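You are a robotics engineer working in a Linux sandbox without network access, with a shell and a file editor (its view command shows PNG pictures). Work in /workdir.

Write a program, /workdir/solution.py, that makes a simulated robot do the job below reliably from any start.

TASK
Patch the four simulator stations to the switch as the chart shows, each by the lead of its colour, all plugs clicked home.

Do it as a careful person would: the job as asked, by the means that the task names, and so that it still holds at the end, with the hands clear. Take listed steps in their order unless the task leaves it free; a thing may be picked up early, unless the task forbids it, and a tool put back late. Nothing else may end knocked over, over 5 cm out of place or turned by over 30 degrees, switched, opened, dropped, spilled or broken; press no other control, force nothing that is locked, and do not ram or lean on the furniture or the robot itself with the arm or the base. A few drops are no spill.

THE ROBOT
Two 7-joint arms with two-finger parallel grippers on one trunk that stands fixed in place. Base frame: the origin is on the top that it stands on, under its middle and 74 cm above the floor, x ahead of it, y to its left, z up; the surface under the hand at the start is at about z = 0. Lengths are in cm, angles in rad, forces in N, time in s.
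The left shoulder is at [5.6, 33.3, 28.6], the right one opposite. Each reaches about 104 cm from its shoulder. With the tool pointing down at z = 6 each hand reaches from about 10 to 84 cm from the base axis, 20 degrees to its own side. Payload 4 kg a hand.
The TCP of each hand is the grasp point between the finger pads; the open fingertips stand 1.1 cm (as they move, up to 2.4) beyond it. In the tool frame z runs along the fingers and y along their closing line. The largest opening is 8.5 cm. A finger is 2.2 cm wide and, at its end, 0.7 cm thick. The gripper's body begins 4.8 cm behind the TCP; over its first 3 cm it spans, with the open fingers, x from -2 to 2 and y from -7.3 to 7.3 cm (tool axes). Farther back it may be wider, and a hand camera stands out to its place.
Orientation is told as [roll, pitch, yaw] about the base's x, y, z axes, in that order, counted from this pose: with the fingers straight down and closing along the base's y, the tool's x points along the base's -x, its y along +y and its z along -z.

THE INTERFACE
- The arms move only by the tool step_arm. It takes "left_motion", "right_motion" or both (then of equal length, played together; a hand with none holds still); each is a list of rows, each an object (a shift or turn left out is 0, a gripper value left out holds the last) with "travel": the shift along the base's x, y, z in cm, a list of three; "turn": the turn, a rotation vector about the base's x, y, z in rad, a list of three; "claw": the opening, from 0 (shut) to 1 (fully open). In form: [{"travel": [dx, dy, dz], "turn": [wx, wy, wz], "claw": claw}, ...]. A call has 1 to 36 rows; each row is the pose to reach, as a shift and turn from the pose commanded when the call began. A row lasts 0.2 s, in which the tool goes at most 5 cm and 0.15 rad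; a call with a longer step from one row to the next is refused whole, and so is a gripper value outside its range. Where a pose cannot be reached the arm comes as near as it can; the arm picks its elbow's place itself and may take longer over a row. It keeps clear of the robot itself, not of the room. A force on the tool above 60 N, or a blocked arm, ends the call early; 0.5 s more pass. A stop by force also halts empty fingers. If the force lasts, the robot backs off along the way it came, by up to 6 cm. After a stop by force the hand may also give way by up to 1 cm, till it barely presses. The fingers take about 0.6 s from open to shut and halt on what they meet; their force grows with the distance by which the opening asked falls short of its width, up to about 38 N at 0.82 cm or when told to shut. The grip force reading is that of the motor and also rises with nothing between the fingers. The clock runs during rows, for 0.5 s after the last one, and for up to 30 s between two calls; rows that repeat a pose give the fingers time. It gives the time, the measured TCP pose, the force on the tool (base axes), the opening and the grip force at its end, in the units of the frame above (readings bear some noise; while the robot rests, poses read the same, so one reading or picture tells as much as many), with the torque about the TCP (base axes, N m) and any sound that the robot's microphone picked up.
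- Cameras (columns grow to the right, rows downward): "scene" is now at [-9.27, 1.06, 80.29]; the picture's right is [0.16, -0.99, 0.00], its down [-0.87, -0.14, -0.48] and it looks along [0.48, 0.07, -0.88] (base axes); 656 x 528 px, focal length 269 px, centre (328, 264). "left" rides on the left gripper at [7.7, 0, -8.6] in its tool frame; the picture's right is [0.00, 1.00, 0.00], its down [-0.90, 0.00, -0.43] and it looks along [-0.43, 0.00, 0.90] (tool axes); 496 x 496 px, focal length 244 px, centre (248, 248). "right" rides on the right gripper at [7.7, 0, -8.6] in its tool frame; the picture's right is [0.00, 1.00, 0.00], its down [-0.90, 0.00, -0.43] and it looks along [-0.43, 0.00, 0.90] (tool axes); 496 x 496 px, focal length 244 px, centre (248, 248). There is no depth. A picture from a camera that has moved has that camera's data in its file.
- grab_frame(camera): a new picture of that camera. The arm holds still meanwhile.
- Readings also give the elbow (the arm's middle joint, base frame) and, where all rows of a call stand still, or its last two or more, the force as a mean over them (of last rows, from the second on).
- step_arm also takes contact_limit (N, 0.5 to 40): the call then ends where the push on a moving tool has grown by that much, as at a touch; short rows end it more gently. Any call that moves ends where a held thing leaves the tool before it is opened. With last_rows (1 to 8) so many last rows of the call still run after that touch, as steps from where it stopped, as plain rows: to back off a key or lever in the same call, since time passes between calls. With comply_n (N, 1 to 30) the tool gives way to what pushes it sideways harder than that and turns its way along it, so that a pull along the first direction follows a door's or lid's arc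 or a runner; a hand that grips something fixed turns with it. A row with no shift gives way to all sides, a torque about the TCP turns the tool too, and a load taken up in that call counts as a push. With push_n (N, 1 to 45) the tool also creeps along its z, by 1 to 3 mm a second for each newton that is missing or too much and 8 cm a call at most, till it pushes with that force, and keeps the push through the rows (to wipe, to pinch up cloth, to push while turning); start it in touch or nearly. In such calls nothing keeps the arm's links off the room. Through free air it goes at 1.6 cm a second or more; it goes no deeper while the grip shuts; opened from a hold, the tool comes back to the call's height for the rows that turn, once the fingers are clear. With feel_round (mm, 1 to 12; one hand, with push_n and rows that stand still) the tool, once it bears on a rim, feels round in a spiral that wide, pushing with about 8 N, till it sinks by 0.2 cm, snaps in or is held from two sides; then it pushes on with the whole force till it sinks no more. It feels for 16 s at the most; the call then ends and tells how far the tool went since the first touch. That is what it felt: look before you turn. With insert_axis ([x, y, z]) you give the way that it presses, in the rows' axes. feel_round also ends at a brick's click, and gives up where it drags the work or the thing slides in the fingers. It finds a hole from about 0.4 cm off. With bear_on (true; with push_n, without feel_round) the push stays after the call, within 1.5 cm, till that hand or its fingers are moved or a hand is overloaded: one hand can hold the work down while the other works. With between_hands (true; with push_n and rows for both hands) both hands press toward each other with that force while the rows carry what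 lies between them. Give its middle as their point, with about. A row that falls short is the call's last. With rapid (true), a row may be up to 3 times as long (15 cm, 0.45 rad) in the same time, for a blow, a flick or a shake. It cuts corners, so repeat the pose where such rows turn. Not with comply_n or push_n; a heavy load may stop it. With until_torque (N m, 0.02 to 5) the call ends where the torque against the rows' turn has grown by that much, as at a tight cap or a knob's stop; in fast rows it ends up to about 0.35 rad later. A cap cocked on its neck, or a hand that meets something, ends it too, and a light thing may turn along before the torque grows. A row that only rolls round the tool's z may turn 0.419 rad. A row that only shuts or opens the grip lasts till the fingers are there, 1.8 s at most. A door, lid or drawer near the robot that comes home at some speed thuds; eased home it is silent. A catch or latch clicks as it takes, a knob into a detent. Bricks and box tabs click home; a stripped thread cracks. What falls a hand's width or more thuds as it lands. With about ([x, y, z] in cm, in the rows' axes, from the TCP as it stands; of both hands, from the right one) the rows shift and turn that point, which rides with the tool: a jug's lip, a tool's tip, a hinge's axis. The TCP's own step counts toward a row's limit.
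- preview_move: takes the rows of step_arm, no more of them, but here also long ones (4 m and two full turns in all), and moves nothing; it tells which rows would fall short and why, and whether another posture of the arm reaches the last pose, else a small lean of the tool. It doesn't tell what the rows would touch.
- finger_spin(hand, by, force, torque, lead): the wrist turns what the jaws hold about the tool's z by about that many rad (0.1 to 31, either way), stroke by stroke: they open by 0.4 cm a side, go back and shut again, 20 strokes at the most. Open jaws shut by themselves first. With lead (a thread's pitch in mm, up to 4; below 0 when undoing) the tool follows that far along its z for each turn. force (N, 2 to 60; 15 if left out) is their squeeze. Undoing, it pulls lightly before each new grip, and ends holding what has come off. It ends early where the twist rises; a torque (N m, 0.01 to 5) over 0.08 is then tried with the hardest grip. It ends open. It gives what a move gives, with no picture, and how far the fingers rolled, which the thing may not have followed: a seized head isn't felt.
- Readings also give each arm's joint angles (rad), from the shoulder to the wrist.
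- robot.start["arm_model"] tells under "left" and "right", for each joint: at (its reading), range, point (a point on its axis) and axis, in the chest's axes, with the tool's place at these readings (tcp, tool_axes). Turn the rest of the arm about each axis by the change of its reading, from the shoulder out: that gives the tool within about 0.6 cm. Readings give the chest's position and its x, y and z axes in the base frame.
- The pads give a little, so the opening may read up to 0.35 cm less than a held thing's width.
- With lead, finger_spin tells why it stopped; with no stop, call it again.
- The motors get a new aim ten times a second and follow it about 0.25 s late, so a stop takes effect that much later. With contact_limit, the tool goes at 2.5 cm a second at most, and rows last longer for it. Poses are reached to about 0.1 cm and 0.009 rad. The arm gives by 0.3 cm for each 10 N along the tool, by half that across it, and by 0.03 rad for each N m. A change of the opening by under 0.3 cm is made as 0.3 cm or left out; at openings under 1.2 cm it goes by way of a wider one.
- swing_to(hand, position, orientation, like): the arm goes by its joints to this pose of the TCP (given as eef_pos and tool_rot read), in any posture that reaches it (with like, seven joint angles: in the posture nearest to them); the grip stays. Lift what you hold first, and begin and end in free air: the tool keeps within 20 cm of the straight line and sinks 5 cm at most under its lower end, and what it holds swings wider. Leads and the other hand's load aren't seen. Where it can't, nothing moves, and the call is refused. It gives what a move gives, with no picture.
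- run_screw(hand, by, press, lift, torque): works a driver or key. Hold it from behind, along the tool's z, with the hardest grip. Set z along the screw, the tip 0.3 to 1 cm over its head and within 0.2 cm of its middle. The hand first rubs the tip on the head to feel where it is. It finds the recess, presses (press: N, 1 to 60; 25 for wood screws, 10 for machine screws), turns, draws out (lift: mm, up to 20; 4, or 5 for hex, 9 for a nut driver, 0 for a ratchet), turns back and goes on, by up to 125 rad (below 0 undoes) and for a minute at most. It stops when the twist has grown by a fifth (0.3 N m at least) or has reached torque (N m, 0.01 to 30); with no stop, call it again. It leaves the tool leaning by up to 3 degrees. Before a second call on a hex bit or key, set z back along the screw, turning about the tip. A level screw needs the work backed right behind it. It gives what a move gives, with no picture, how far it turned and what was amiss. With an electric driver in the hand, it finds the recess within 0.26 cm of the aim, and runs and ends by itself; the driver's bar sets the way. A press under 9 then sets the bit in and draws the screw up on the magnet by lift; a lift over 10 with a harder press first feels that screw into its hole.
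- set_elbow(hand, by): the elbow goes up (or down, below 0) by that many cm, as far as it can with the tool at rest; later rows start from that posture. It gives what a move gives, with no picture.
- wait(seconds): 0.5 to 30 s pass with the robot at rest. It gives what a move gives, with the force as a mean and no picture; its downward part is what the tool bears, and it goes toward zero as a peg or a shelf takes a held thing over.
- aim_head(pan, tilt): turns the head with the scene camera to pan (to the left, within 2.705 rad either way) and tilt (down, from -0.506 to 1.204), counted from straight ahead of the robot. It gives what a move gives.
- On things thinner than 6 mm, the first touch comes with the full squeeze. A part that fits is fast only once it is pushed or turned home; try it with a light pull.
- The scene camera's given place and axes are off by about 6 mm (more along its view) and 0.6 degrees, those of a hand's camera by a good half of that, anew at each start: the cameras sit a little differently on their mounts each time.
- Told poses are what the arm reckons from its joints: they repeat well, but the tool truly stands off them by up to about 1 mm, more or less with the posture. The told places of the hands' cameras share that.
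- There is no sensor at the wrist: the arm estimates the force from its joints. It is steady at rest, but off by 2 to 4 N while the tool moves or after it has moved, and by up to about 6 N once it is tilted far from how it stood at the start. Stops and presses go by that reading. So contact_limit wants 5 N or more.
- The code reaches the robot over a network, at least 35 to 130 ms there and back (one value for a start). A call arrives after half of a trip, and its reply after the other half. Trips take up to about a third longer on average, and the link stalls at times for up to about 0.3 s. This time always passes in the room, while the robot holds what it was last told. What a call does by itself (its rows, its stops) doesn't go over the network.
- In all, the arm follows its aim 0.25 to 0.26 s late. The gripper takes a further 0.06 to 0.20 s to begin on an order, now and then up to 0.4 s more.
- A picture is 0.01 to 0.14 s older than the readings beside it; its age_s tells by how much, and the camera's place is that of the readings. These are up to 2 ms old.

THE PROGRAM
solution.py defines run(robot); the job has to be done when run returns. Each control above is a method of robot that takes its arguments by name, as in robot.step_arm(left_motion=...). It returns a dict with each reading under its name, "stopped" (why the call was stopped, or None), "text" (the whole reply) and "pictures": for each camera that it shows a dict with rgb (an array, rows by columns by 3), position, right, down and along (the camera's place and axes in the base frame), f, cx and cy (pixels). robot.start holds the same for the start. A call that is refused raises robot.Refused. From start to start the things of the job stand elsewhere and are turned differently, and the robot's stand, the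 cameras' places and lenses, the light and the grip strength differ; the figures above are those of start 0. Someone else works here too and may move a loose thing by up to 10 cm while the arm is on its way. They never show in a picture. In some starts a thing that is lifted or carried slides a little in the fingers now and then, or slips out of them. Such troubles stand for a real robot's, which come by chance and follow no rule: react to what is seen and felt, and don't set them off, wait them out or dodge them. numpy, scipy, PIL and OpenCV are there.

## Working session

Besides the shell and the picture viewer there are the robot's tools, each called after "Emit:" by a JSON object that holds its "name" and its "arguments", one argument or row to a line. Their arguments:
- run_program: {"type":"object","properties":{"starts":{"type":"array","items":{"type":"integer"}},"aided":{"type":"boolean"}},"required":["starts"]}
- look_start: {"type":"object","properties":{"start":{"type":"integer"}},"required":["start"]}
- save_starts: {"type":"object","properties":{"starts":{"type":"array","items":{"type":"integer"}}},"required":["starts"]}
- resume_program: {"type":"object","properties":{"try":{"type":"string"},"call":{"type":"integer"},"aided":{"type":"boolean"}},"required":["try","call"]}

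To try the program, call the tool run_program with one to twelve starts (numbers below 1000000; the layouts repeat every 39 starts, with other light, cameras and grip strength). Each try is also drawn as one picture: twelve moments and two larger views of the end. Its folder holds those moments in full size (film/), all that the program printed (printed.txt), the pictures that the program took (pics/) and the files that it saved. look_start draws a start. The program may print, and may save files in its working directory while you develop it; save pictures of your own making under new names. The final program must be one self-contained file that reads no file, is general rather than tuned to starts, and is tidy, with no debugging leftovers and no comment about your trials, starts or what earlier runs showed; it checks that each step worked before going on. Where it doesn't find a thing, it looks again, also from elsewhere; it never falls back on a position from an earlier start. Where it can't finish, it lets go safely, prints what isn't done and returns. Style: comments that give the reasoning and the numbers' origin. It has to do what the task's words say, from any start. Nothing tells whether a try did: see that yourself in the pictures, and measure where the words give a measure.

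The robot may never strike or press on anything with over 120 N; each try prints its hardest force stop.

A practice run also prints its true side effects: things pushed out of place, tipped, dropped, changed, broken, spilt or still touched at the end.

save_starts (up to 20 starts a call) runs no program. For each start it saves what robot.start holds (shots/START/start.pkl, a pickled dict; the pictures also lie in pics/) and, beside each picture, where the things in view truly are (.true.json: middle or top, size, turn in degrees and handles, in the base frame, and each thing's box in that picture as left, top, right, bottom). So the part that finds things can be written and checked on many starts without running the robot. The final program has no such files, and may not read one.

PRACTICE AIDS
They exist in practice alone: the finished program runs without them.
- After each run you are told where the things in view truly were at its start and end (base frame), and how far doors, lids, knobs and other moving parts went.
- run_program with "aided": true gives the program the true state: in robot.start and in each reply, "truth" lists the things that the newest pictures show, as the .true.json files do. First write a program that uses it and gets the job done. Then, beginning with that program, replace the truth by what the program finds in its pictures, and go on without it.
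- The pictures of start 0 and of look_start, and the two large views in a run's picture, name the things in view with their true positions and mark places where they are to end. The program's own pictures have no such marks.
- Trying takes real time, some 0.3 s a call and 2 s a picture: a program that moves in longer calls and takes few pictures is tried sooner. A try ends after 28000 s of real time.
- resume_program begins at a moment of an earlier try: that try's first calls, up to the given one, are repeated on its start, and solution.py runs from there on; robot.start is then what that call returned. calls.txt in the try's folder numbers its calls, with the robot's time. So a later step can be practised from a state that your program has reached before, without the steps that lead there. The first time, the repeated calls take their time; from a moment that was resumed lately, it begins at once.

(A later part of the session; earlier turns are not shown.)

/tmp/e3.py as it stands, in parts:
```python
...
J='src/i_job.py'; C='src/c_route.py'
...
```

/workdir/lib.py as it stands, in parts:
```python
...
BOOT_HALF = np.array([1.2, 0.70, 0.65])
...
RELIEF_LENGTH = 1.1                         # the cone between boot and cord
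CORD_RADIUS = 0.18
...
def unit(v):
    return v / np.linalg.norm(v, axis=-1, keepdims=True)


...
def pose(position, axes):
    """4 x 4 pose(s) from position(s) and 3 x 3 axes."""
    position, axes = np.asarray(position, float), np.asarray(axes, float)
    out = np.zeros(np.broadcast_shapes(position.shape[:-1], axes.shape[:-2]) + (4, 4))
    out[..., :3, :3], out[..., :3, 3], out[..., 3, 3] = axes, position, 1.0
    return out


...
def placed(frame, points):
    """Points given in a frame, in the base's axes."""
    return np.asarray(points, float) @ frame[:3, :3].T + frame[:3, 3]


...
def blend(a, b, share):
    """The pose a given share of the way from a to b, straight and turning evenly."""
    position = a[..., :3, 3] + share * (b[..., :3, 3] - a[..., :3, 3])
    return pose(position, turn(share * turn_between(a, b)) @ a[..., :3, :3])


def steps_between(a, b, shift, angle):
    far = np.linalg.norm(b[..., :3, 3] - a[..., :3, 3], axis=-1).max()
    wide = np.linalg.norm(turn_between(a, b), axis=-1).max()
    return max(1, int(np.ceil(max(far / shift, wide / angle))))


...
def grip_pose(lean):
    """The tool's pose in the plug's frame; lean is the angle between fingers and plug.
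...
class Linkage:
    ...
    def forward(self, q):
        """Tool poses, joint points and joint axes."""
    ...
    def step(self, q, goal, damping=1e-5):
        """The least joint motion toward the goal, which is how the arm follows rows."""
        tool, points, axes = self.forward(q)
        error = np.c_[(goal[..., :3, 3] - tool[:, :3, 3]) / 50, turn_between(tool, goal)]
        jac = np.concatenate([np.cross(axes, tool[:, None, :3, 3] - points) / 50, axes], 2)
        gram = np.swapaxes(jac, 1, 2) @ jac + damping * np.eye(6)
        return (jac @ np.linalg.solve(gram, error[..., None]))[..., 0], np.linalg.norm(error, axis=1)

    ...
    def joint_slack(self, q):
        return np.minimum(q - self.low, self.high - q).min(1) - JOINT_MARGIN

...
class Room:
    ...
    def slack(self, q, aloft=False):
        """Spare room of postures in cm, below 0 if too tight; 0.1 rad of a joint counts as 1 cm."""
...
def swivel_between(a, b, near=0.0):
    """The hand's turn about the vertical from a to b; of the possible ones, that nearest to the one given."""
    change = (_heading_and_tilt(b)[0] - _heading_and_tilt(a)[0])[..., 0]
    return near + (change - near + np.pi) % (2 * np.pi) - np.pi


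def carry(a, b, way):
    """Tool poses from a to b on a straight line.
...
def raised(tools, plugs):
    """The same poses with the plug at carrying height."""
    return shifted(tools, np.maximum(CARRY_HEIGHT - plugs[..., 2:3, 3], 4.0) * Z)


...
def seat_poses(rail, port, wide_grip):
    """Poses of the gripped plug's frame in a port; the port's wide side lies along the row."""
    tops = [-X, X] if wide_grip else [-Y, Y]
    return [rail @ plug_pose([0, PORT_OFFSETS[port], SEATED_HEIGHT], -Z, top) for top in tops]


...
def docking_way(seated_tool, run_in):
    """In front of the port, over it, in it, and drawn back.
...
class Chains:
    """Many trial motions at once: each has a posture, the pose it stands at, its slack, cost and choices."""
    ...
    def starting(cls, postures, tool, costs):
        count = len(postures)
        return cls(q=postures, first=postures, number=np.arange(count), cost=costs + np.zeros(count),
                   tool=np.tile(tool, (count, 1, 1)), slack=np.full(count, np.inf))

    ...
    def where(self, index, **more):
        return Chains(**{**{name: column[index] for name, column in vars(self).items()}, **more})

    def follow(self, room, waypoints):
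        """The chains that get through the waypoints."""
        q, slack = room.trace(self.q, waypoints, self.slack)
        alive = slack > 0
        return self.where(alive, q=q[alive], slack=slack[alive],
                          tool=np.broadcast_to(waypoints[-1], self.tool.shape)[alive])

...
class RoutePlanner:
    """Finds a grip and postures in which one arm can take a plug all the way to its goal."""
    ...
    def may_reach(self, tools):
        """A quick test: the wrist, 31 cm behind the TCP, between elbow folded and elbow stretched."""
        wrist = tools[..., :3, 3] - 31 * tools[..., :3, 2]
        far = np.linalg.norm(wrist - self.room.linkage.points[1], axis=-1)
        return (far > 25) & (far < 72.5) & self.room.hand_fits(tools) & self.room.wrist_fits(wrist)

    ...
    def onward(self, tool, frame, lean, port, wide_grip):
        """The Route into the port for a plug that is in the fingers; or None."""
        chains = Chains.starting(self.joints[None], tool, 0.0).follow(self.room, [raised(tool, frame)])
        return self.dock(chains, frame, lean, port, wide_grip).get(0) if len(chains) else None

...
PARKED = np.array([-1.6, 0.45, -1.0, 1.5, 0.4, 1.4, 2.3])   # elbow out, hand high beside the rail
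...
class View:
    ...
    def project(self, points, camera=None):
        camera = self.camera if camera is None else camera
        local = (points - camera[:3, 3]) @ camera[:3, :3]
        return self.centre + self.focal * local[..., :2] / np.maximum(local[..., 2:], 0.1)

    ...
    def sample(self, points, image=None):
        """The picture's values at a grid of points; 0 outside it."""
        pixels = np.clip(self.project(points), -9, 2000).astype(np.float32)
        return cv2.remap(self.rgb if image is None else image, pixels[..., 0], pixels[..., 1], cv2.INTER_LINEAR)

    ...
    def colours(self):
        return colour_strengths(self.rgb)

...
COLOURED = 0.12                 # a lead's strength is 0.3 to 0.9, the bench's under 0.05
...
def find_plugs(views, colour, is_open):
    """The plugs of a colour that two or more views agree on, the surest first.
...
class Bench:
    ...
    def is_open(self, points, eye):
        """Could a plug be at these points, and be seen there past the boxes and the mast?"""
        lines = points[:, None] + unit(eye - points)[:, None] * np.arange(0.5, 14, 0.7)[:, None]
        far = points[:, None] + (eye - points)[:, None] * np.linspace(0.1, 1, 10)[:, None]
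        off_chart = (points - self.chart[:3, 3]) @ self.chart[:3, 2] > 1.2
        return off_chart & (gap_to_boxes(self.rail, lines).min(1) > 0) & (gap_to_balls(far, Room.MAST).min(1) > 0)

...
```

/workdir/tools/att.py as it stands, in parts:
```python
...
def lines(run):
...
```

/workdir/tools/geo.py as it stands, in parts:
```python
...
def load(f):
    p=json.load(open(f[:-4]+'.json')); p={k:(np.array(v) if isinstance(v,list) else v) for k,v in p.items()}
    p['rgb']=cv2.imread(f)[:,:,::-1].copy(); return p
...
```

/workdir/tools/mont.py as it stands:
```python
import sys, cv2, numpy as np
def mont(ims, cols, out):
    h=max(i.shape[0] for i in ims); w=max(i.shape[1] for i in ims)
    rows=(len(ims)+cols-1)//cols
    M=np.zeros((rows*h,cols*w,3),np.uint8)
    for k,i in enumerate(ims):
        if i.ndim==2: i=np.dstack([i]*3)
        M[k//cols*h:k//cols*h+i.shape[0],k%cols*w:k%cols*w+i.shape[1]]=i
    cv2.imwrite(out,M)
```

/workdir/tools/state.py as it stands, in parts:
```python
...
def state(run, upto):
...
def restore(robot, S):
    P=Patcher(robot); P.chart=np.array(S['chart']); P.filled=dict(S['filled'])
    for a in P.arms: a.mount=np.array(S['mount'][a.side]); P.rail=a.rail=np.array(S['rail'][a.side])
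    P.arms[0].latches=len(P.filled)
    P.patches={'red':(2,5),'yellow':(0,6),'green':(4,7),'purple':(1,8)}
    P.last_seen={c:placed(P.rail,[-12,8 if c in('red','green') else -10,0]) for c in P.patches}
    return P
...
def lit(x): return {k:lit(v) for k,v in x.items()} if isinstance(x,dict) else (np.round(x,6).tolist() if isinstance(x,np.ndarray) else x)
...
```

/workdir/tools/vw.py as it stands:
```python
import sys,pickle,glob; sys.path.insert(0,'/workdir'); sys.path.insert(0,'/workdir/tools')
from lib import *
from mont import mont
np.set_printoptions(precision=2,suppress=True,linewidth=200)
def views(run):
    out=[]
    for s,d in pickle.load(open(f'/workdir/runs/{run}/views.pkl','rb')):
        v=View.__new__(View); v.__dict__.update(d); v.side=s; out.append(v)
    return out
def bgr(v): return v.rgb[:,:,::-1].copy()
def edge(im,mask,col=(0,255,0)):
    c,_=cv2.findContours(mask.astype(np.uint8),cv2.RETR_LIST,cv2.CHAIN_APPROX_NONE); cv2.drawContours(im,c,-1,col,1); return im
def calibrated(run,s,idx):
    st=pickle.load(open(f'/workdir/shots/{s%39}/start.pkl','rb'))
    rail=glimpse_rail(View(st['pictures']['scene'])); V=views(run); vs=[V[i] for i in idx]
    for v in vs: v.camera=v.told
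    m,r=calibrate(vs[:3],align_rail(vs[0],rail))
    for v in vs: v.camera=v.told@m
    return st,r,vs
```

View /workdir/v/a.png

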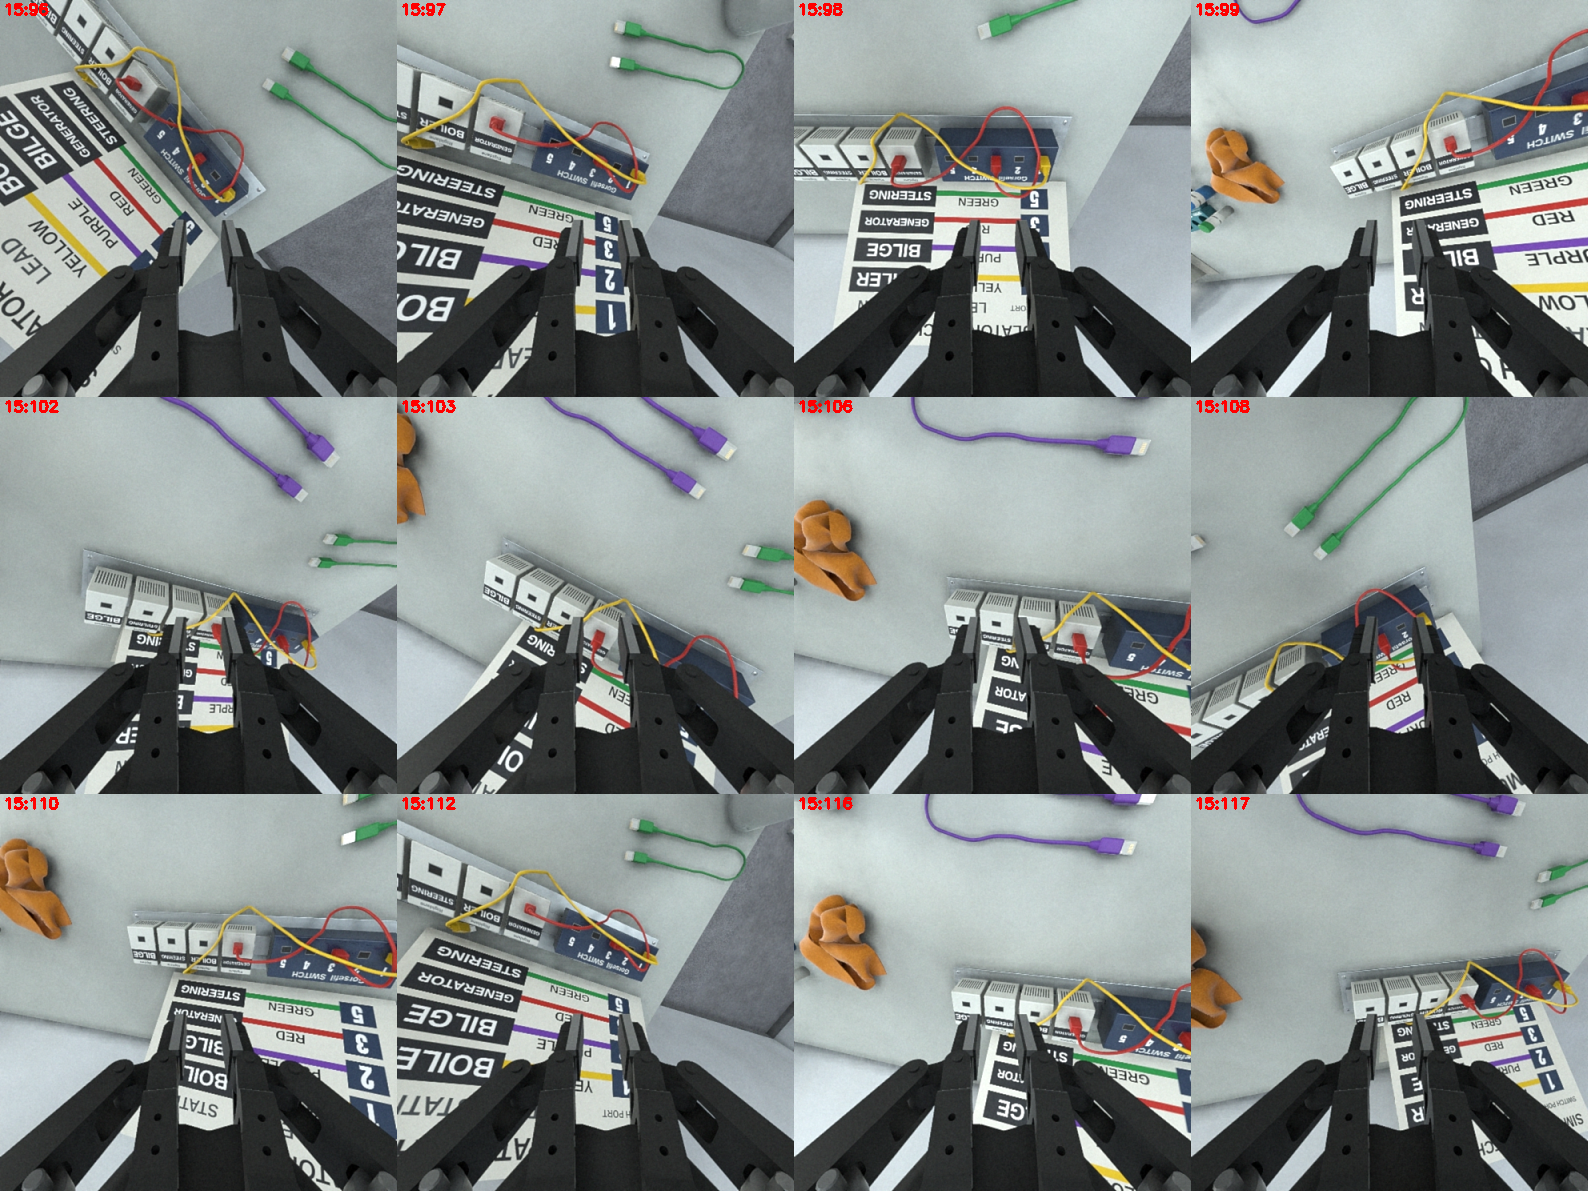

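```bash
cd /workdir && cat > tools/cls.py <<'E'
import sys,re,glob,os,numpy as np
from collections import Counter
from att import lines
C=Counter(); ex=[]
for a in sys.argv[1].split(','):
  for d in sorted(glob.glob(f'/workdir/runs/{a}_*')):
    r=os.path.basename(d); o,row=lines(r); done=Counter(); felt={}
    for l in o:
        w=re.search(r' w(\d\.\d\d)',l); c=l.split()[2] if len(l.split())>2 else ''
        if not w: continue
        w=float(w[1]); ro=abs(float(re.search(r' r(-?\d+) T',l)[1]))%180
        seen='n' if 45<ro<135 else 'w'; got='n' if w<1.35 else 'w'
        planned='w' if re.search(r'p\d([FBLR])',l) and re.search(r'p\d([FBLR])',l)[1] in 'FB' else 'n'
        if done[c]==1 and not felt.get(c): C[c,'seen',seen,'felt',got]+=1
        if 'CLASS' in l:
            C['CLASS planned',planned,'got',got,'seen',seen]+=1
            if planned==got: ex.append(r[1:3]+'/'+r[9:]+' '+l[:110])
        felt[c]=1
        if ' OK' in l: done[c]+=1; felt[c]=0
for k in sorted(C): print(k,C[k])
print('\n'.join(ex))
E
cd tools; python cls.py 033,035; cd ..; python tools/att.py 035_start14,035_start19 | cut -c1-150
```

```text
('CLASS planned', 'n', 'got', 'n', 'seen', 'n') 3
('CLASS planned', 'n', 'got', 'w', 'seen', 'n') 13
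('CLASS planned', 'n', 'got', 'w', 'seen', 'w') 10
('CLASS planned', 'w', 'got', 'n', 'seen', 'n') 8
('CLASS planned', 'w', 'got', 'n', 'seen', 'w') 46
('CLASS planned', 'w', 'got', 'w', 'seen', 'w') 14
('gre', 'seen', 'n', 'felt', 'n') 18
('gre', 'seen', 'n', 'felt', 'w') 2
('gre', 'seen', 'w', 'felt', 'n') 1
('gre', 'seen', 'w', 'felt', 'w') 1
('pur', 'seen', 'n', 'felt', 'n') 8
('pur', 'seen', 'n', 'felt', 'w') 6
('pur', 'seen', 'w', 'felt', 'n') 1
('pur', 'seen', 'w', 'felt', 'w') 8
('red', 'seen', 'n', 'felt', 'n') 11
('red', 'seen', 'n', 'felt', 'w') 2
('red', 'seen', 'w', 'felt', 'n') 3
('red', 'seen', 'w', 'felt', 'w') 8
('yel', 'seen', 'n', 'felt', 'n') 8
('yel', 'seen', 'n', 'felt', 'w') 1
('yel', 'seen', 'w', 'felt', 'n') 9
('yel', 'seen', 'w', 'felt', 'w') 5
33/16  938 v116 gre (-16,18) h-153 p-0 r90 T0 r62 p7R w1.32 CLASS
33/17  692 v68 red (-8,8) h-91 p-0 r0 T0 r-54 p5F w1.39 CLASS
33/19   70 v15 red (-7,16) h-102 p-0 r-0 T0 r70 p2F w1.41 CLASS
33/19  114 v20 red (-7,16) h-102 p-0 r0 T0 r70 p2F w1.41 CLASS
33/2  938 v104 yel (-9,-0) h60 p6 r-0 T0 l-48 p6F w1.41 CLASS
33/20   81 v18 red (-8,18) h-86 p-0 r0 T0 r62 p5F w1.40 CLASS
33/20  306 v41 red (-12,16,z1.2) h-149 p-14 r0 T15 r38/-0.13 p2F w1.40 CLASS
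33/36 1572 v151 red (-21,22) h-149 p-14 r0 T13 r38/-0.13 p2F w1.44 CLASS
33/8  203 v27 red (-11,18,z1.6) h-148 p-23 r40 T23 r46/0.27 p2F | (-11,18,z1.6) h-148 p-23 r40 T23 r80/0.38 spot(-1
33/8  248 v32 red (-11,18,z1.4) h-149 p-22 r0 T23 r38 p2F | (-11,18,z1.4) h-149 p-22 r0 T23 r80 spot(-18,12) w1.39 
33/9  814 v75 yel (-8,12) h71 p0 r-0 T0 l38 p6F w1.40 CLASS
33/9  880 v80 yel (-8,12) h70 p-0 r0 T0 l46 p6F w1.44 CLASS
35/12  129 v24 gre (-20,17) h-156 p-0 r90 T0 r62 p7R w1.32 CLASS
35/14   80 v15 red (-8,22) h-95 p-0 r0 T0 r70/0.13 p5F w1.44 CLASS
35/19   80 v18 red (-8,16) h-103 p-0 r-0 T0 r70 p2F w1.41 CLASS
35/22  323 v53 red (-11,12,z1.6) h-121 p-9 r18 T0 r54/0.29 p5F w1.45 CLASS
35/28  181 v26 red (-13,15) h-119 p-5 r90 T1 r-54 p5R w1.28 CLASS
== 035_start14 [41.81, 15.85]
  80 v15 red (-8,22) h-95 p-0 r0 T0 r70/0.13 p5F w1.44 CLASS
 121 v20 red (-8,22) h-95 p-0 r0 T0 l24/0.41 p5F | (-8,22) h-95 p-0 r0 T0 r80 spot(-12,19)
 148 v23 red (-8,22) h-96 p-0 r0 T0 l24/0.41 p5F | (-8,22) h-96 p-0 r0 T0 l80 spot(-12,19) w1.55 OK
 226 v31 red (-9,27) h-142 p0 r0 T0 l54/0.13 p2L w1.40 CLASS
 289 v36 red (-9,27) h-142 p0 r0 T0 l80 spot(-15,29) w1.40 laid
 343 v41 red (-14,29) h-162 p-10 r-0 T12 l24/0.40 p2B | (-14,29) h-162 p-10 r-0 T12 l62 spot(-12,22) w1.40 laid
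 398 v46 red (-10,23) h-128 p-10 r0 T12 l24/0.40 p2B | (-10,23) h-128 p-10 r0 T12 l100/-0.13 spot(-11,15) PREVIEW
 464 v49 red (-10,23) h-128 p-10 r0 T12 l24/0.40 p2B | (-10,23) h-128 p-10 r0 T12 l100/-0.13 spot(-11,15) w1.44 lay_down-touch
 514 v54 red (-10,23) h-129 p-12 r0 T15 l-80 spot(-11,15) w1.40 lay_down-touch
 579 v59 red (-10,23) h-129 p-13 r-180 T15 l48 spot(-11,15) w1.40 lay_down-touch
 660 v64 red NEITHER
 726 v72 red (-10,23) h-131 p-12 r-0 T15 l80 spot(-11,15) w1.40 laid
 776 v76 red (-12,15,z1.1) h-110 p-12 r-0 T13 l24 p2B w1.40 OK
 838 v84 yel (-7,7) h99 p-0 r-0 T0 l62/-0.13 p6F w1.44 OK
 903 v92 yel (-12,6) h119 p-0 r-0 T0 l-54 p0L w1.27 plug_in-touch
 968 v98 yel (-12,6) h123 p-1 r90 T5 l46 p0L w1.27 plug_in-touch
1056 v104 yel (-12,6) h120 p-7 r90 T7 l54 p0L w1.32 plug_in-touch
1130 v110 yel (-11,6) h121 p-9 r90 T8 l38 p0L | (-11,6) h121 p-9 r90 T8 l80 spot(-11,12) w1.32 laid
1182 v115 yel (-11,12) h116 p-7 r90 T6 l38 p0L w1.27 plug_in-touch
1253 v121 yel (-11,12) h118 p-5 r89 T6 l-62 p0L w1.32 plug_in-touch
1308 v127 yel (-12,12) h123 p-0 r90 T0 l62 p0L w1.40 CLASS
1382 v132 yel (-12,12) h124 p-0 r0 T0 r30/-0.26 p0F | (-12,12) h124 p-0 r0 T0 l-80 spot(-12,19)
1413 v135 yel (-11,12) h124 p-0 r-0 T0 r30/-0.26 p0F | (-11,12) h124 p-0 r-0 T0 r80 spot(-12,19) w1.40 OK
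1491 v143 gre (-17,22) h-63 p0 r0 T0 r70 p4F w1.40 OK
1562 v151 gre (-21,20) h-154 p0 r90 T0 r62 p7R w1.27 OK
1638 v159 pur (-15,5) h103 p-0 r-0 T0 r30 p1F w1.40 est(-0.2,-0.1,1.0) push_home-short
1727 v167 pur (-26,6) h-176 p0 r0 T0 r38 p1F w1.40 OK
1799 v175 pur (-17,5) h141 p-9 r90 T7 r38 p8R PREVIEW
1832 v178 pur (-18,5) h143 p-7 r90 T7 r30 p8R w1.27 LEFT
1895 v184 pur (-7,-3) h-114 p-0 r90 T0 r62/0.13 p8R MET
1943 v189 pur (-7,-3) h-112 p-2 r-4 T0 l54/0.13 p8F
1971 v192 pur (-7,-2) h-113 p-0 r0 T0 l54/0.26 p8F w1.44 OK
2047 v203 inspect filled [0, 1, 2, 4, 5, 6, 7, 8] latches 8 (1.8s)
== 035_start19 [41.57, 11.04]
  80 v18 red (-8,16) h-103 p-0 r-0 T0 r70 p2F w1.41 CLASS
 125 v23 red (-8,17) h-102 p-0 r0 T0 r70 p2F | (-8,17) h-102 p-0 r0 T0 r80 spot(-12,10) w1.41 laid
 180 v28 red (-12,11) h-112 p-0 r0 T0 r62 p2F w1.41 OK
 244 v36 red (-15,15) h-116 p-1 r32 T0 l24/0.41 p5F
 266 v38 red (-15,15) h-116 p-4 r25 T0 l24/0.41 p5F w1.47 ASKEW
 304 v42 red (-15,14) h-120 p-1 r40 T0 l24/0.41 p5F | (-15,14) h-120 p-1 r40 T0 l80/-0.41 spot(-12,10) w1.44 laid
 363 v47 red (-12,10) h-106 p-0 r-180 T0 l46 p5F w1.31 >p5R OK
 427 v54 gre (-19,12) h-145 p-0 r0 T0 r54 p4F
 457 v57 gre (-19,12) h-145 p-0 r0 T0 r54 p4F w1.41 NOSNAP OK
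 561 v66 gre (-23,14) h-158 p-0 r-0 T0 l54 p7F
 587 v69 gre (-23,14) h-158 p-0 r90 T0 l24 p7R w1.41 >p7F OK
 663 v77 pur (-20,-5) h114 p0 r-0 T0 l54 p8F w1.41 OK
 733 v85 pur (-15,-5) h133 p-0 r-0 T1 r38 p1F
 758 v88 pur (-15,-5) h133 p-0 r-0 T1 r38 p1F w1.41 NOSNAP OK
 879 v96 yel (-4,4,z4.4) h106 p-42 r-1 T45 r30/-0.19 p6F MET
 918 v101 yel (-4,4,z4.0) h110 p-44 r-3 T48 r46 p6F MISSED
 956 v106 yel (-5,4,z3.1) h114 p-40 r-10 T42 r38/-0.13 p6F w1.41 est(-0.3,-0.1,1.2) OFFPORT tug tug tug tug
1053 v114 yel (-5,3,z2.2) h150 p-45 r8 T45 r54 p6F MISSED
1092 v119 yel (-7,1) h-171 p-9 r0 T4 r62 p6F w1.41 est(-0.5,0.3,0.5) OFFPORT tug
1172 v127 yel (-7,1) h-170 p-19 r14 T13 l54/0.23 p6F
1195 v130 yel (-7,1,z1.1) h-171 p-14 r0 T13 l62 p6F w1.44 NOSNAP OK
1275 v138 yel (-14,6) h108 p0 r90 T0 l-54 p0L w1.41 CLASS
1315 v143 yel (-14,6) h107 p-0 r-180 T0 r30 p0F
1340 v146 yel (-14,6) h107 p-0 r-0 T0 r30 p0F w1.41 OK
1426 v157 inspect filled [0, 1, 2, 4, 5, 6, 7, 8] latches 8 (1.8s)
```

```bash
cd /workdir && for x in "035_start19 75 125" "035_start14 78 121" "035_start28 180 231" "035_start12 128 175"; do set -- $x; awk -v a=$2 -v b=$3 '$1>a && $1<b' runs/$1/log.txt | cut -c1-330 | grep -v look_for; echo; done; cat tools/state.py
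```

```text
  80.5 #46 v18 way_to_port right plug[34. 16.] port 2 lean 70 roll -0.00 cost 8.5 [-1. -0.] way[-1.35  0.7 ] (1.6s)
  95.5 #52 v19 look_again [34.01 16.39  0.79] nose[-0.23 -0.97  0.02] roll-4 mis 0.13/0.08 (0.6s)
  99.3 #54 v20 look_again [34.04 16.38  0.69] nose[-0.22 -0.98 -0.  ] roll-0 mis 0.14/0.09 (0.6s)
 102.6 #56 v20 grip w 1.41 tip[-0.04 -0.    0.09] lean70.2 (1.3s)
 102.6 #56 v20 SETBACK in onward_route : as it is held, the red plug can't reach a port  mis 0.14/0.09
 110.3 #59 v20 withdraw to [34.24 17.19 16.68] (0.0s)

  80.0 #41 v15 way_to_port right plug[34. 22.] port 5 lean 70 roll 0.13 cost 13.5 [-1. -0.] way[-1.46  0.7 ] (2.0s)
  94.6 #47 v16 look_again [33.94 22.17  0.68] nose[-0.09 -1.   -0.  ] roll0 mis 0.10/0.05 (0.5s)
  98.3 #49 v17 look_again [33.92 22.19  0.69] nose[-0.1 -1.  -0. ] roll0 mis 0.12/0.06 (0.7s)
 101.4 #51 v17 grip w 1.44 tip[-0.06 -0.    0.09] lean70.0 (1.3s)
 101.4 #51 v17 SETBACK in onward_route : as it is held, the red plug can't reach a port  mis 0.12/0.06
 109.7 #54 v17 withdraw to [27.68 23.09 16.5 ] (0.0s)

 181.9 #93 v26 way_to_port right plug[19. 15.] port 5 lean -54 roll 0.00 cost 9.1 [ 0. -1.] way[ 0.5 -0.7] (2.1s)
 198.2 #98 v27 look_again [18.93 15.02  0.73] nose[-0.51 -0.86 -0.  ] roll90 mis 0.10/0.07 (0.9s)
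 202.4 #100 v28 look_again [18.92 15.03  0.72] nose[-0.52 -0.86  0.  ] roll90 mis 0.13/0.11 (0.8s)
 206.0 #102 v28 grip w 1.28 tip[-0.    0.    0.33] lean54.2 (1.9s)
 206.0 #102 v28 SETBACK in onward_route : as it is held, the red plug can't reach a port  mis 0.13/0.11
 218.5 #106 v28 withdraw to [ 9.02 16.24 16.51] (0.0s)

 129.0 #73 v24 way_to_port right plug[22. 17.] port 7 lean 62 roll 0.00 cost 6.8 [-0. -1.] way[ 1.15 -0.7 ] (3.1s)
 136.9 #76 v25 look_again [21.83 16.83  0.74] nose[-0.91 -0.41 -0.  ] roll90 mis 0.13/0.09 (0.8s)
 140.9 #78 v26 look_again [21.8  16.82  0.75] nose[-0.91 -0.41 -0.  ] roll90 mis 0.12/0.09 (0.8s)
 144.6 #80 v26 grip w 1.32 tip[ 0.1  -0.    0.17] lean62.0 (1.6s)
 144.6 #80 v26 SETBACK in onward_route : as it is held, the green plug can't reach a port  mis 0.12/0.09
 155.7 #84 v26 withdraw to [15.75 17.28 16.55] (0.0s)
 166.2 #91 v29 way_to_port right plug[22. 17.] port 7 lean 54 roll -0.01 cost 10.1 [-0. -1.] way[1.17 0.  ] (1.7s)

# rebuild a Patcher's knowledge from a run's views and log
from vw import *
import re
def state(run, upto):
    s=int(run.split('start')[1]); V=views(run); L=open(f'/workdir/runs/{run}/log.txt').read()
    st=pickle.load(open(f'/workdir/shots/{s%39}/start.pkl','rb')); st['text']=''
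    out=dict(mount={},rail={})
    for m in re.finditer(r'v(\d+) survey (\w+) \[\s*([\d.]+)\s+([\d.]+)',L):
        n=int(m.group(1)); vs=V[n-3:n]; side=m.group(2)
        out['mount'][side]=np.linalg.solve(vs[0].told,vs[0].camera) if False else None
        rail0=pose([float(m.group(3)),float(m.group(4)),0],np.eye(3))
        for v in vs: v.camera=v.told
        mount,rail=calibrate(vs,align_rail(vs[0],rail0)); out['mount'][side]=mount; out['rail'][side]=rail
    n=int(re.search(r'v(\d+) study_chart',L).group(1)); side=V[n-1].side
    out['chart']=locate_chart([v for v in V[:n] if v.side==side],out['rail'][side])
    out['filled']={int(m.group(3)):m.group(2) for m in re.finditer(r'#(\d+) v\d+ push_home DONE (\w+) (\d)',L) if int(m.group(1))<=upto}
    return st,V,out
APPLY='''
def restore(robot, S):
    P=Patcher(robot); P.chart=np.array(S['chart']); P.filled=dict(S['filled'])
    for a in P.arms: a.mount=np.array(S['mount'][a.side]); P.rail=a.rail=np.array(S['rail'][a.side])
    P.arms[0].latches=len(P.filled)
    P.patches={'red':(2,5),'yellow':(0,6),'green':(4,7),'purple':(1,8)}
    P.last_seen={c:placed(P.rail,[-12,8 if c in('red','green') else -10,0]) for c in P.patches}
    return P
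'''
exec(APPLY)
def lit(x): return {k:lit(v) for k,v in x.items()} if isinstance(x,dict) else (np.round(x,6).tolist() if isinstance(x,np.ndarray) else x)
if __name__=='__main__':
    # state.py RUN CALL 'python body using P' -> tools/x_resume.py (append after dev_log)
    st,V,S=state(sys.argv[1],int(sys.argv[2]))
    open('/workdir/tools/x_resume.py','w').write(APPLY+'STATE=%r\n'%lit(S)+'def _run(robot):\n    P=restore(robot,STATE)\n'+''.join('    '+l+'\n' for l in sys.argv[3].split('\n')))
```

```bash
cd /workdir/tools && cat > onw.py <<'E'
from state import *
import lib
class R: pass
def case(run,call,v,side,port,wide,lean,tipx,tipz):
    st,V,S=state(run,call); r=R(); r.start=st; P=restore(r,lit(S))
    JL=pickle.load(open(f'/workdir/runs/{run}/joints.pkl','rb')); J={n:j for n,_,j in JL if j['left'] is not None}
    arm=[a for a in P.arms if a.side==side][0]; arm.joints=np.array(J[call][side])
    tool=arm.linkage.forward(arm.joints[None])[0][0]
    lean=np.radians(lean); G=grip_pose(lean); frame=tool@np.linalg.inv(G)
    room=P.room(arm,PARKED); pl=RoutePlanner(room,arm.joints)
    print(run,'q',arm.joints.round(2),'slack here',room.slack(arm.joints[None]).round(2),'plan',bool(pl.onward(tool,frame,lean,port,wide)))
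    sl=room.slack
    for g in (0.2,0.4,0.7,1,1.5):
        room.slack=lambda q,aloft=False:sl(q,aloft)+g
        o=pl.onward(tool,frame,lean,port,wide)
        if o: print('  grace',g,o.way,o.cost); break
case('035_start19',56,20,'right',2,True,70,0,0)
case('035_start14',51,17,'right',5,True,70,0,0)
case('035_start28',102,28,'right',5,False,-54,0,0)
case('035_start12',80,26,'right',7,False,62,0,0)
E
python onw.py 2>&1 | tail -12
```

```text
035_start19 q [ 1.31  1.22  0.64  0.82  2.67 -1.55  0.49] slack here [2.8] plan False
035_start14 q [ 1.36  1.36  0.77  0.49  2.64 -1.68  0.42] slack here [2.6] plan False
035_start28 q [ 0.99  1.42 -0.94  0.7   0.65  1.86 -0.55] slack here [0.87] plan False
035_start12 q [ 0.74  1.28 -0.9   1.04  0.49  1.43  2.12] slack here [5.09] plan False
```

```bash
cd /workdir/tools && cat > onw.py <<'E'
from state import *
import lib
np.set_printoptions(precision=2,suppress=True,linewidth=200)
class R: pass
def case(run,call,v,side,port,wide,lean,top):
    st,V,S=state(run,call); r=R(); r.start=st; P=restore(r,lit(S))
    JL=pickle.load(open(f'/workdir/runs/{run}/joints.pkl','rb')); J={n:j for n,_,j in JL if j['left'] is not None}
    arm=[a for a in P.arms if a.side==side][0]; arm.joints=np.array(J[call][side])
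    tool=arm.linkage.forward(arm.joints[None])[0][0]
    lean=np.radians(lean); G=grip_pose(lean); frame=tool@np.linalg.inv(G)
    room=P.room(arm,PARKED); pl=RoutePlanner(room,arm.joints)
    print(run,[ (n,np.array(J[n][side]).round(2).tolist()) for n in range(call-5,call) if n in J][:2])
    seat=[s for s in seat_poses(room.rail,port,wide) if s[:2,2]@top>.5][0]
    wp=np.array(docking_way(seat@G,4.0)); print(' may_reach',pl.may_reach(wp))
    ch=Chains.starting(arm.joints[None],tool,0.0).follow(room,[raised(tool,frame)]); print(' raised',ch.q)
    sw=swivel_between(ch.tool[0],wp[0])
    for haste in (0,.7,-.7,1.4,-1.4):
        q=ch.q.copy(); last=ch.tool[0]; rec=[]
        for w in carry(last,wp[0],np.array([sw,haste]))+list(wp[1:]):
            n=steps_between(last,w,3.5,.2)
            for k in range(1,n+1):
                g=blend(last,w,k/n); c,_=room.linkage.step(q,g); t,_=room.linkage.step(q+c,g); q=q+c+t
                rec.append((room.slack(q)[0],10*room.linkage.joint_slack(q)[0],10*(0.6-np.abs(c).max()-3*np.abs(t).max())))
            last=w
        rec=np.array(rec); print('  haste',haste,'min slack,joint,calm',rec.min(0),rec.argmin(0),len(rec),'end q',q[0])
case('035_start19',56,20,'right',2,True,70,[-1,0])
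case('035_start14',51,17,'right',5,True,70,[-1,0])
case('035_start28',102,28,'right',5,False,-54,[0,-1])
case('035_start12',80,26,'right',7,False,62,[0,-1])
E
python onw.py 2>&1 | tail -42
```

```text
035_start19 [(53, [1.3, 1.22, 0.65, 0.75, 2.69, -1.64, 0.47]), (55, [1.31, 1.22, 0.64, 0.82, 2.67, -1.55, 0.49])]
 may_reach [ True  True  True  True]
 raised [[ 1.3   1.13  0.66  0.75  2.7  -1.71  0.48]]
  haste 0 min slack,joint,calm [-8.48  2.86  2.94] [10  0 13] 20 end q [ 2.27  1.8   1.64  1.64  2.3  -0.76 -1.04]
  haste 0.7 min slack,joint,calm [ 2.85  2.85 -5.52] [0 0 6] 20 end q [ 1.33  1.13 -0.39  1.6   1.63  1.55  0.46]
  haste -0.7 min slack,joint,calm [-9.51  2.94  3.45] [10  0 13] 20 end q [ 2.26  1.7   1.52  1.64  2.49 -0.67 -1.18]
  haste 1.4 min slack,joint,calm [ -0.22  -0.22 -27.92] [20 20  6] 21 end q [ 1.07  1.33 -0.9   1.59  1.96  1.96  0.55]
  haste -1.4 min slack,joint,calm [-7.11  1.24  3.81] [11  2 15] 21 end q [ 2.26  1.66  1.46  1.64  2.6  -0.64 -1.26]
035_start14 [(48, [1.37, 1.33, 0.78, 0.5, 2.66, -1.7, 0.44]), (50, [1.36, 1.36, 0.77, 0.49, 2.64, -1.68, 0.42])]
 may_reach [ True  True  True  True]
 raised [[ 1.33  1.28  0.78  0.38  2.66 -1.85  0.42]]
  haste 0 min slack,joint,calm [-7.78  2.95 -2.66] [10 19  0] 20 end q [ 2.38  1.8   1.57  1.97  2.09 -0.59 -0.79]
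  haste 0.7 min slack,joint,calm [  1.73   1.73 -14.66] [9 9 6] 20 end q [ 1.23  1.09 -0.49  1.93  1.68  1.63  0.22]
  haste -0.7 min slack,joint,calm [-9.92  1.8   2.94] [10  0 14] 20 end q [ 2.36  1.69  1.45  1.97  2.29 -0.47 -0.96]
  haste 1.4 min slack,joint,calm [ -7.22  -4.37 -23.15] [14 21  6] 22 end q [ 1.82  1.03  0.36  1.96 -1.77 -0.94  3.39]
  haste -1.4 min slack,joint,calm [-9.14 -0.93 -3.73] [12  3  4] 22 end q [ 2.35  1.62  1.38  1.97  2.46 -0.4  -1.11]
035_start28 [(99, [0.99, 1.39, -0.96, 0.7, 0.65, 1.89, -0.55]), (101, [0.99, 1.42, -0.94, 0.7, 0.65, 1.86, -0.55])]
 may_reach [ True  True  True  True]
 raised []
Traceback (most recent call last):
  File "/workdir/tools/onw.py", line 28, in <module>
    case('035_start28',102,28,'right',5,False,-54,[0,-1])
    ~~~~^^^^^^^^^^^^^^^^^^^^^^^^^^^^^^^^^^^^^^^^^^^^^^^^^
  File "/workdir/tools/onw.py", line 16, in case
    sw=swivel_between(ch.tool[0],wp[0])
                      ~~~~~~~^^^
IndexError: index 0 is out of bounds for axis 0 with size 0
```

```bash
cd /workdir/tools && cat vw.py; cat > trace_dev.py <<'E'
from vw import *
CORD_LENGTH=41
def trace_cord(views, colour, plug, is_open):
    """Points 1 cm apart along a plug's cord, as far as two views or more show it.

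    The line grows from the plug; the 80 lines that lie nearest to the colour and bend least are kept.
    """
    maps = []
    for view in views:
        own = view.colours[colour] > COLOURED
        covered = (np.max(list(view.colours.values()), 0) > COLOURED) & ~own
        maps.append((np.float32(ndimage.distance_transform_edt(~own) - ndimage.distance_transform_edt(own)),
                     np.uint8(view.unhidden & ~covered)))
    rng = np.random.default_rng(0)
    lines = placed(plug, [(-BOOT_HALF[0] - RELIEF_LENGTH + x, 0, 0) for x in (1, 0)])[None]
    costs, shown = np.zeros(1), np.ones((1, 1), bool)
    for _ in range(CORD_LENGTH):
        parents = rng.integers(len(lines), size=2500)
        last = lines[parents, -1] - lines[parents, -2]
        step = unit(last + 0.25 * rng.normal(size=last.shape))
        points = lines[parents, -1] + step
        points[:, 2] = np.maximum(points[:, 2], CORD_RADIUS)
        misses = []
        for view, (distances, known) in zip(views, maps):
            depth = (points - view.camera[:3, 3]) @ view.camera[:3, 2]
            miss = np.clip(view.sample(points[None], distances)[0] * depth / view.focal + CORD_RADIUS, 0, 0.7)
            misses.append(np.where((view.sample(points[None], known)[0] > 0) & is_open(points, view.camera[:3, 3]), miss, 0.3))
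        misses = np.array(misses)
        totals = costs[parents] + misses.mean(0) + 0.3 * ((step - last) ** 2).sum(1)
        best = np.argsort(totals)[:80]
        lines, costs = np.concatenate([lines[parents[best]], points[best, None]], 1), totals[best]
        shown = np.c_[shown[parents[best]], ((misses < 0.28).sum(0) > 1 + 2 * (misses > 0.6).sum(0))[best]]
    return lines[0, 1:], shown[0]
E
cat > t_trace.py <<'E'
from state import *
from trace_dev import *
import time
class R: pass
def go(run,call,idx,colour,port=None,plug=None):
    st,V,S=state(run,call); r=R(); r.start=st; P=restore(r,lit(S)); V=views(run)
    vs=[V[i-1] for i in idx]
    if port is not None: plug=seat_poses(P.rail,port,True)[0]
    else:
        f=find_plugs(vs,colour,P.is_open); print([(x.pose[:3,3].round(1),round(x.misfit,2)) for x in f]); plug=f[0].pose
    t=time.time(); line,shown=trace_cord(vs,colour,plug,P.is_open); print(run,round(time.time()-t,1),''.join('#' if s else '.' for s in shown)); print(line[::6].round(1).tolist(),line[-1].round(1))
    ims=[]
    for v in vs[-4:]:
        im=bgr(v).copy()
        for p,s in zip(v.project(line),shown): cv2.circle(im,tuple(int(round(x)) for x in p),1,(255,0,0) if s else (0,0,0),-1)
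        ims.append(im[20:400])
    return ims
ims=go('035_start15',470,range(116,121),'yellow',0)+go('035_start15',470,range(110,116),'yellow',0)+go('035_start22',630,range(178,183),'green')+go('035_start28',430,range(97,100),'green')+[]
mont(ims,4,'/workdir/v/a.png')
E
python t_trace.py
```

```text
import sys,pickle,glob; sys.path.insert(0,'/workdir'); sys.path.insert(0,'/workdir/tools')
from lib import *
from mont import mont
np.set_printoptions(precision=2,suppress=True,linewidth=200)
def views(run):
    out=[]
    for s,d in pickle.load(open(f'/workdir/runs/{run}/views.pkl','rb')):
        v=View.__new__(View); v.__dict__.update(d); v.side=s; out.append(v)
    return out
def bgr(v): return v.rgb[:,:,::-1].copy()
def edge(im,mask,col=(0,255,0)):
    c,_=cv2.findContours(mask.astype(np.uint8),cv2.RETR_LIST,cv2.CHAIN_APPROX_NONE); cv2.drawContours(im,c,-1,col,1); return im
def calibrated(run,s,idx):
    st=pickle.load(open(f'/workdir/shots/{s%39}/start.pkl','rb'))
    rail=glimpse_rail(View(st['pictures']['scene'])); V=views(run); vs=[V[i] for i in idx]
    for v in vs: v.camera=v.told
    m,r=calibrate(vs[:3],align_rail(vs[0],rail))
    for v in vs: v.camera=v.told@m
    return st,r,vs
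035_start15 3.8 ##########################################
[[36.6, 24.6, 9.7], [36.7, 19.9, 11.8], [35.5, 14.4, 9.8], [33.5, 9.9, 6.5], [31.5, 5.2, 3.3], [33.3, 1.6, 7.2], [38.4, -1.1, 6.6]] [42.1 -4.2  5.7]
035_start15 3.5 ##########................................
[[36.6, 24.6, 9.7], [36.1, 20.6, 13.7], [34.2, 16.5, 17.7], [32.3, 11.5, 20.1], [29.5, 6.8, 22.4], [29.0, 3.7, 26.9], [30.9, 1.8, 32.2]] [32.4  2.  37. ]
[]Traceback (most recent call last):
  File "/workdir/tools/t_trace.py", line 18, in <module>
    ims=go('035_start15',470,range(116,121),'yellow',0)+go('035_start15',470,range(110,116),'yellow',0)+go('035_start22',630,range(178,183),'green')+go('035_start28',430,range(97,100),'green')+[]
                                                                                                        ~~^^^^^^^^^^^^^^^^^^^^^^^^^^^^^^^^^^^^^^^^^^
  File "/workdir/tools/t_trace.py", line 10, in go
    f=find_plugs(vs,colour,P.is_open); print([(x.pose[:3,3].round(1),round(x.misfit,2)) for x in f]); plug=f[0].pose
                                                                                                           ~^^^
IndexError: list index out of range
```

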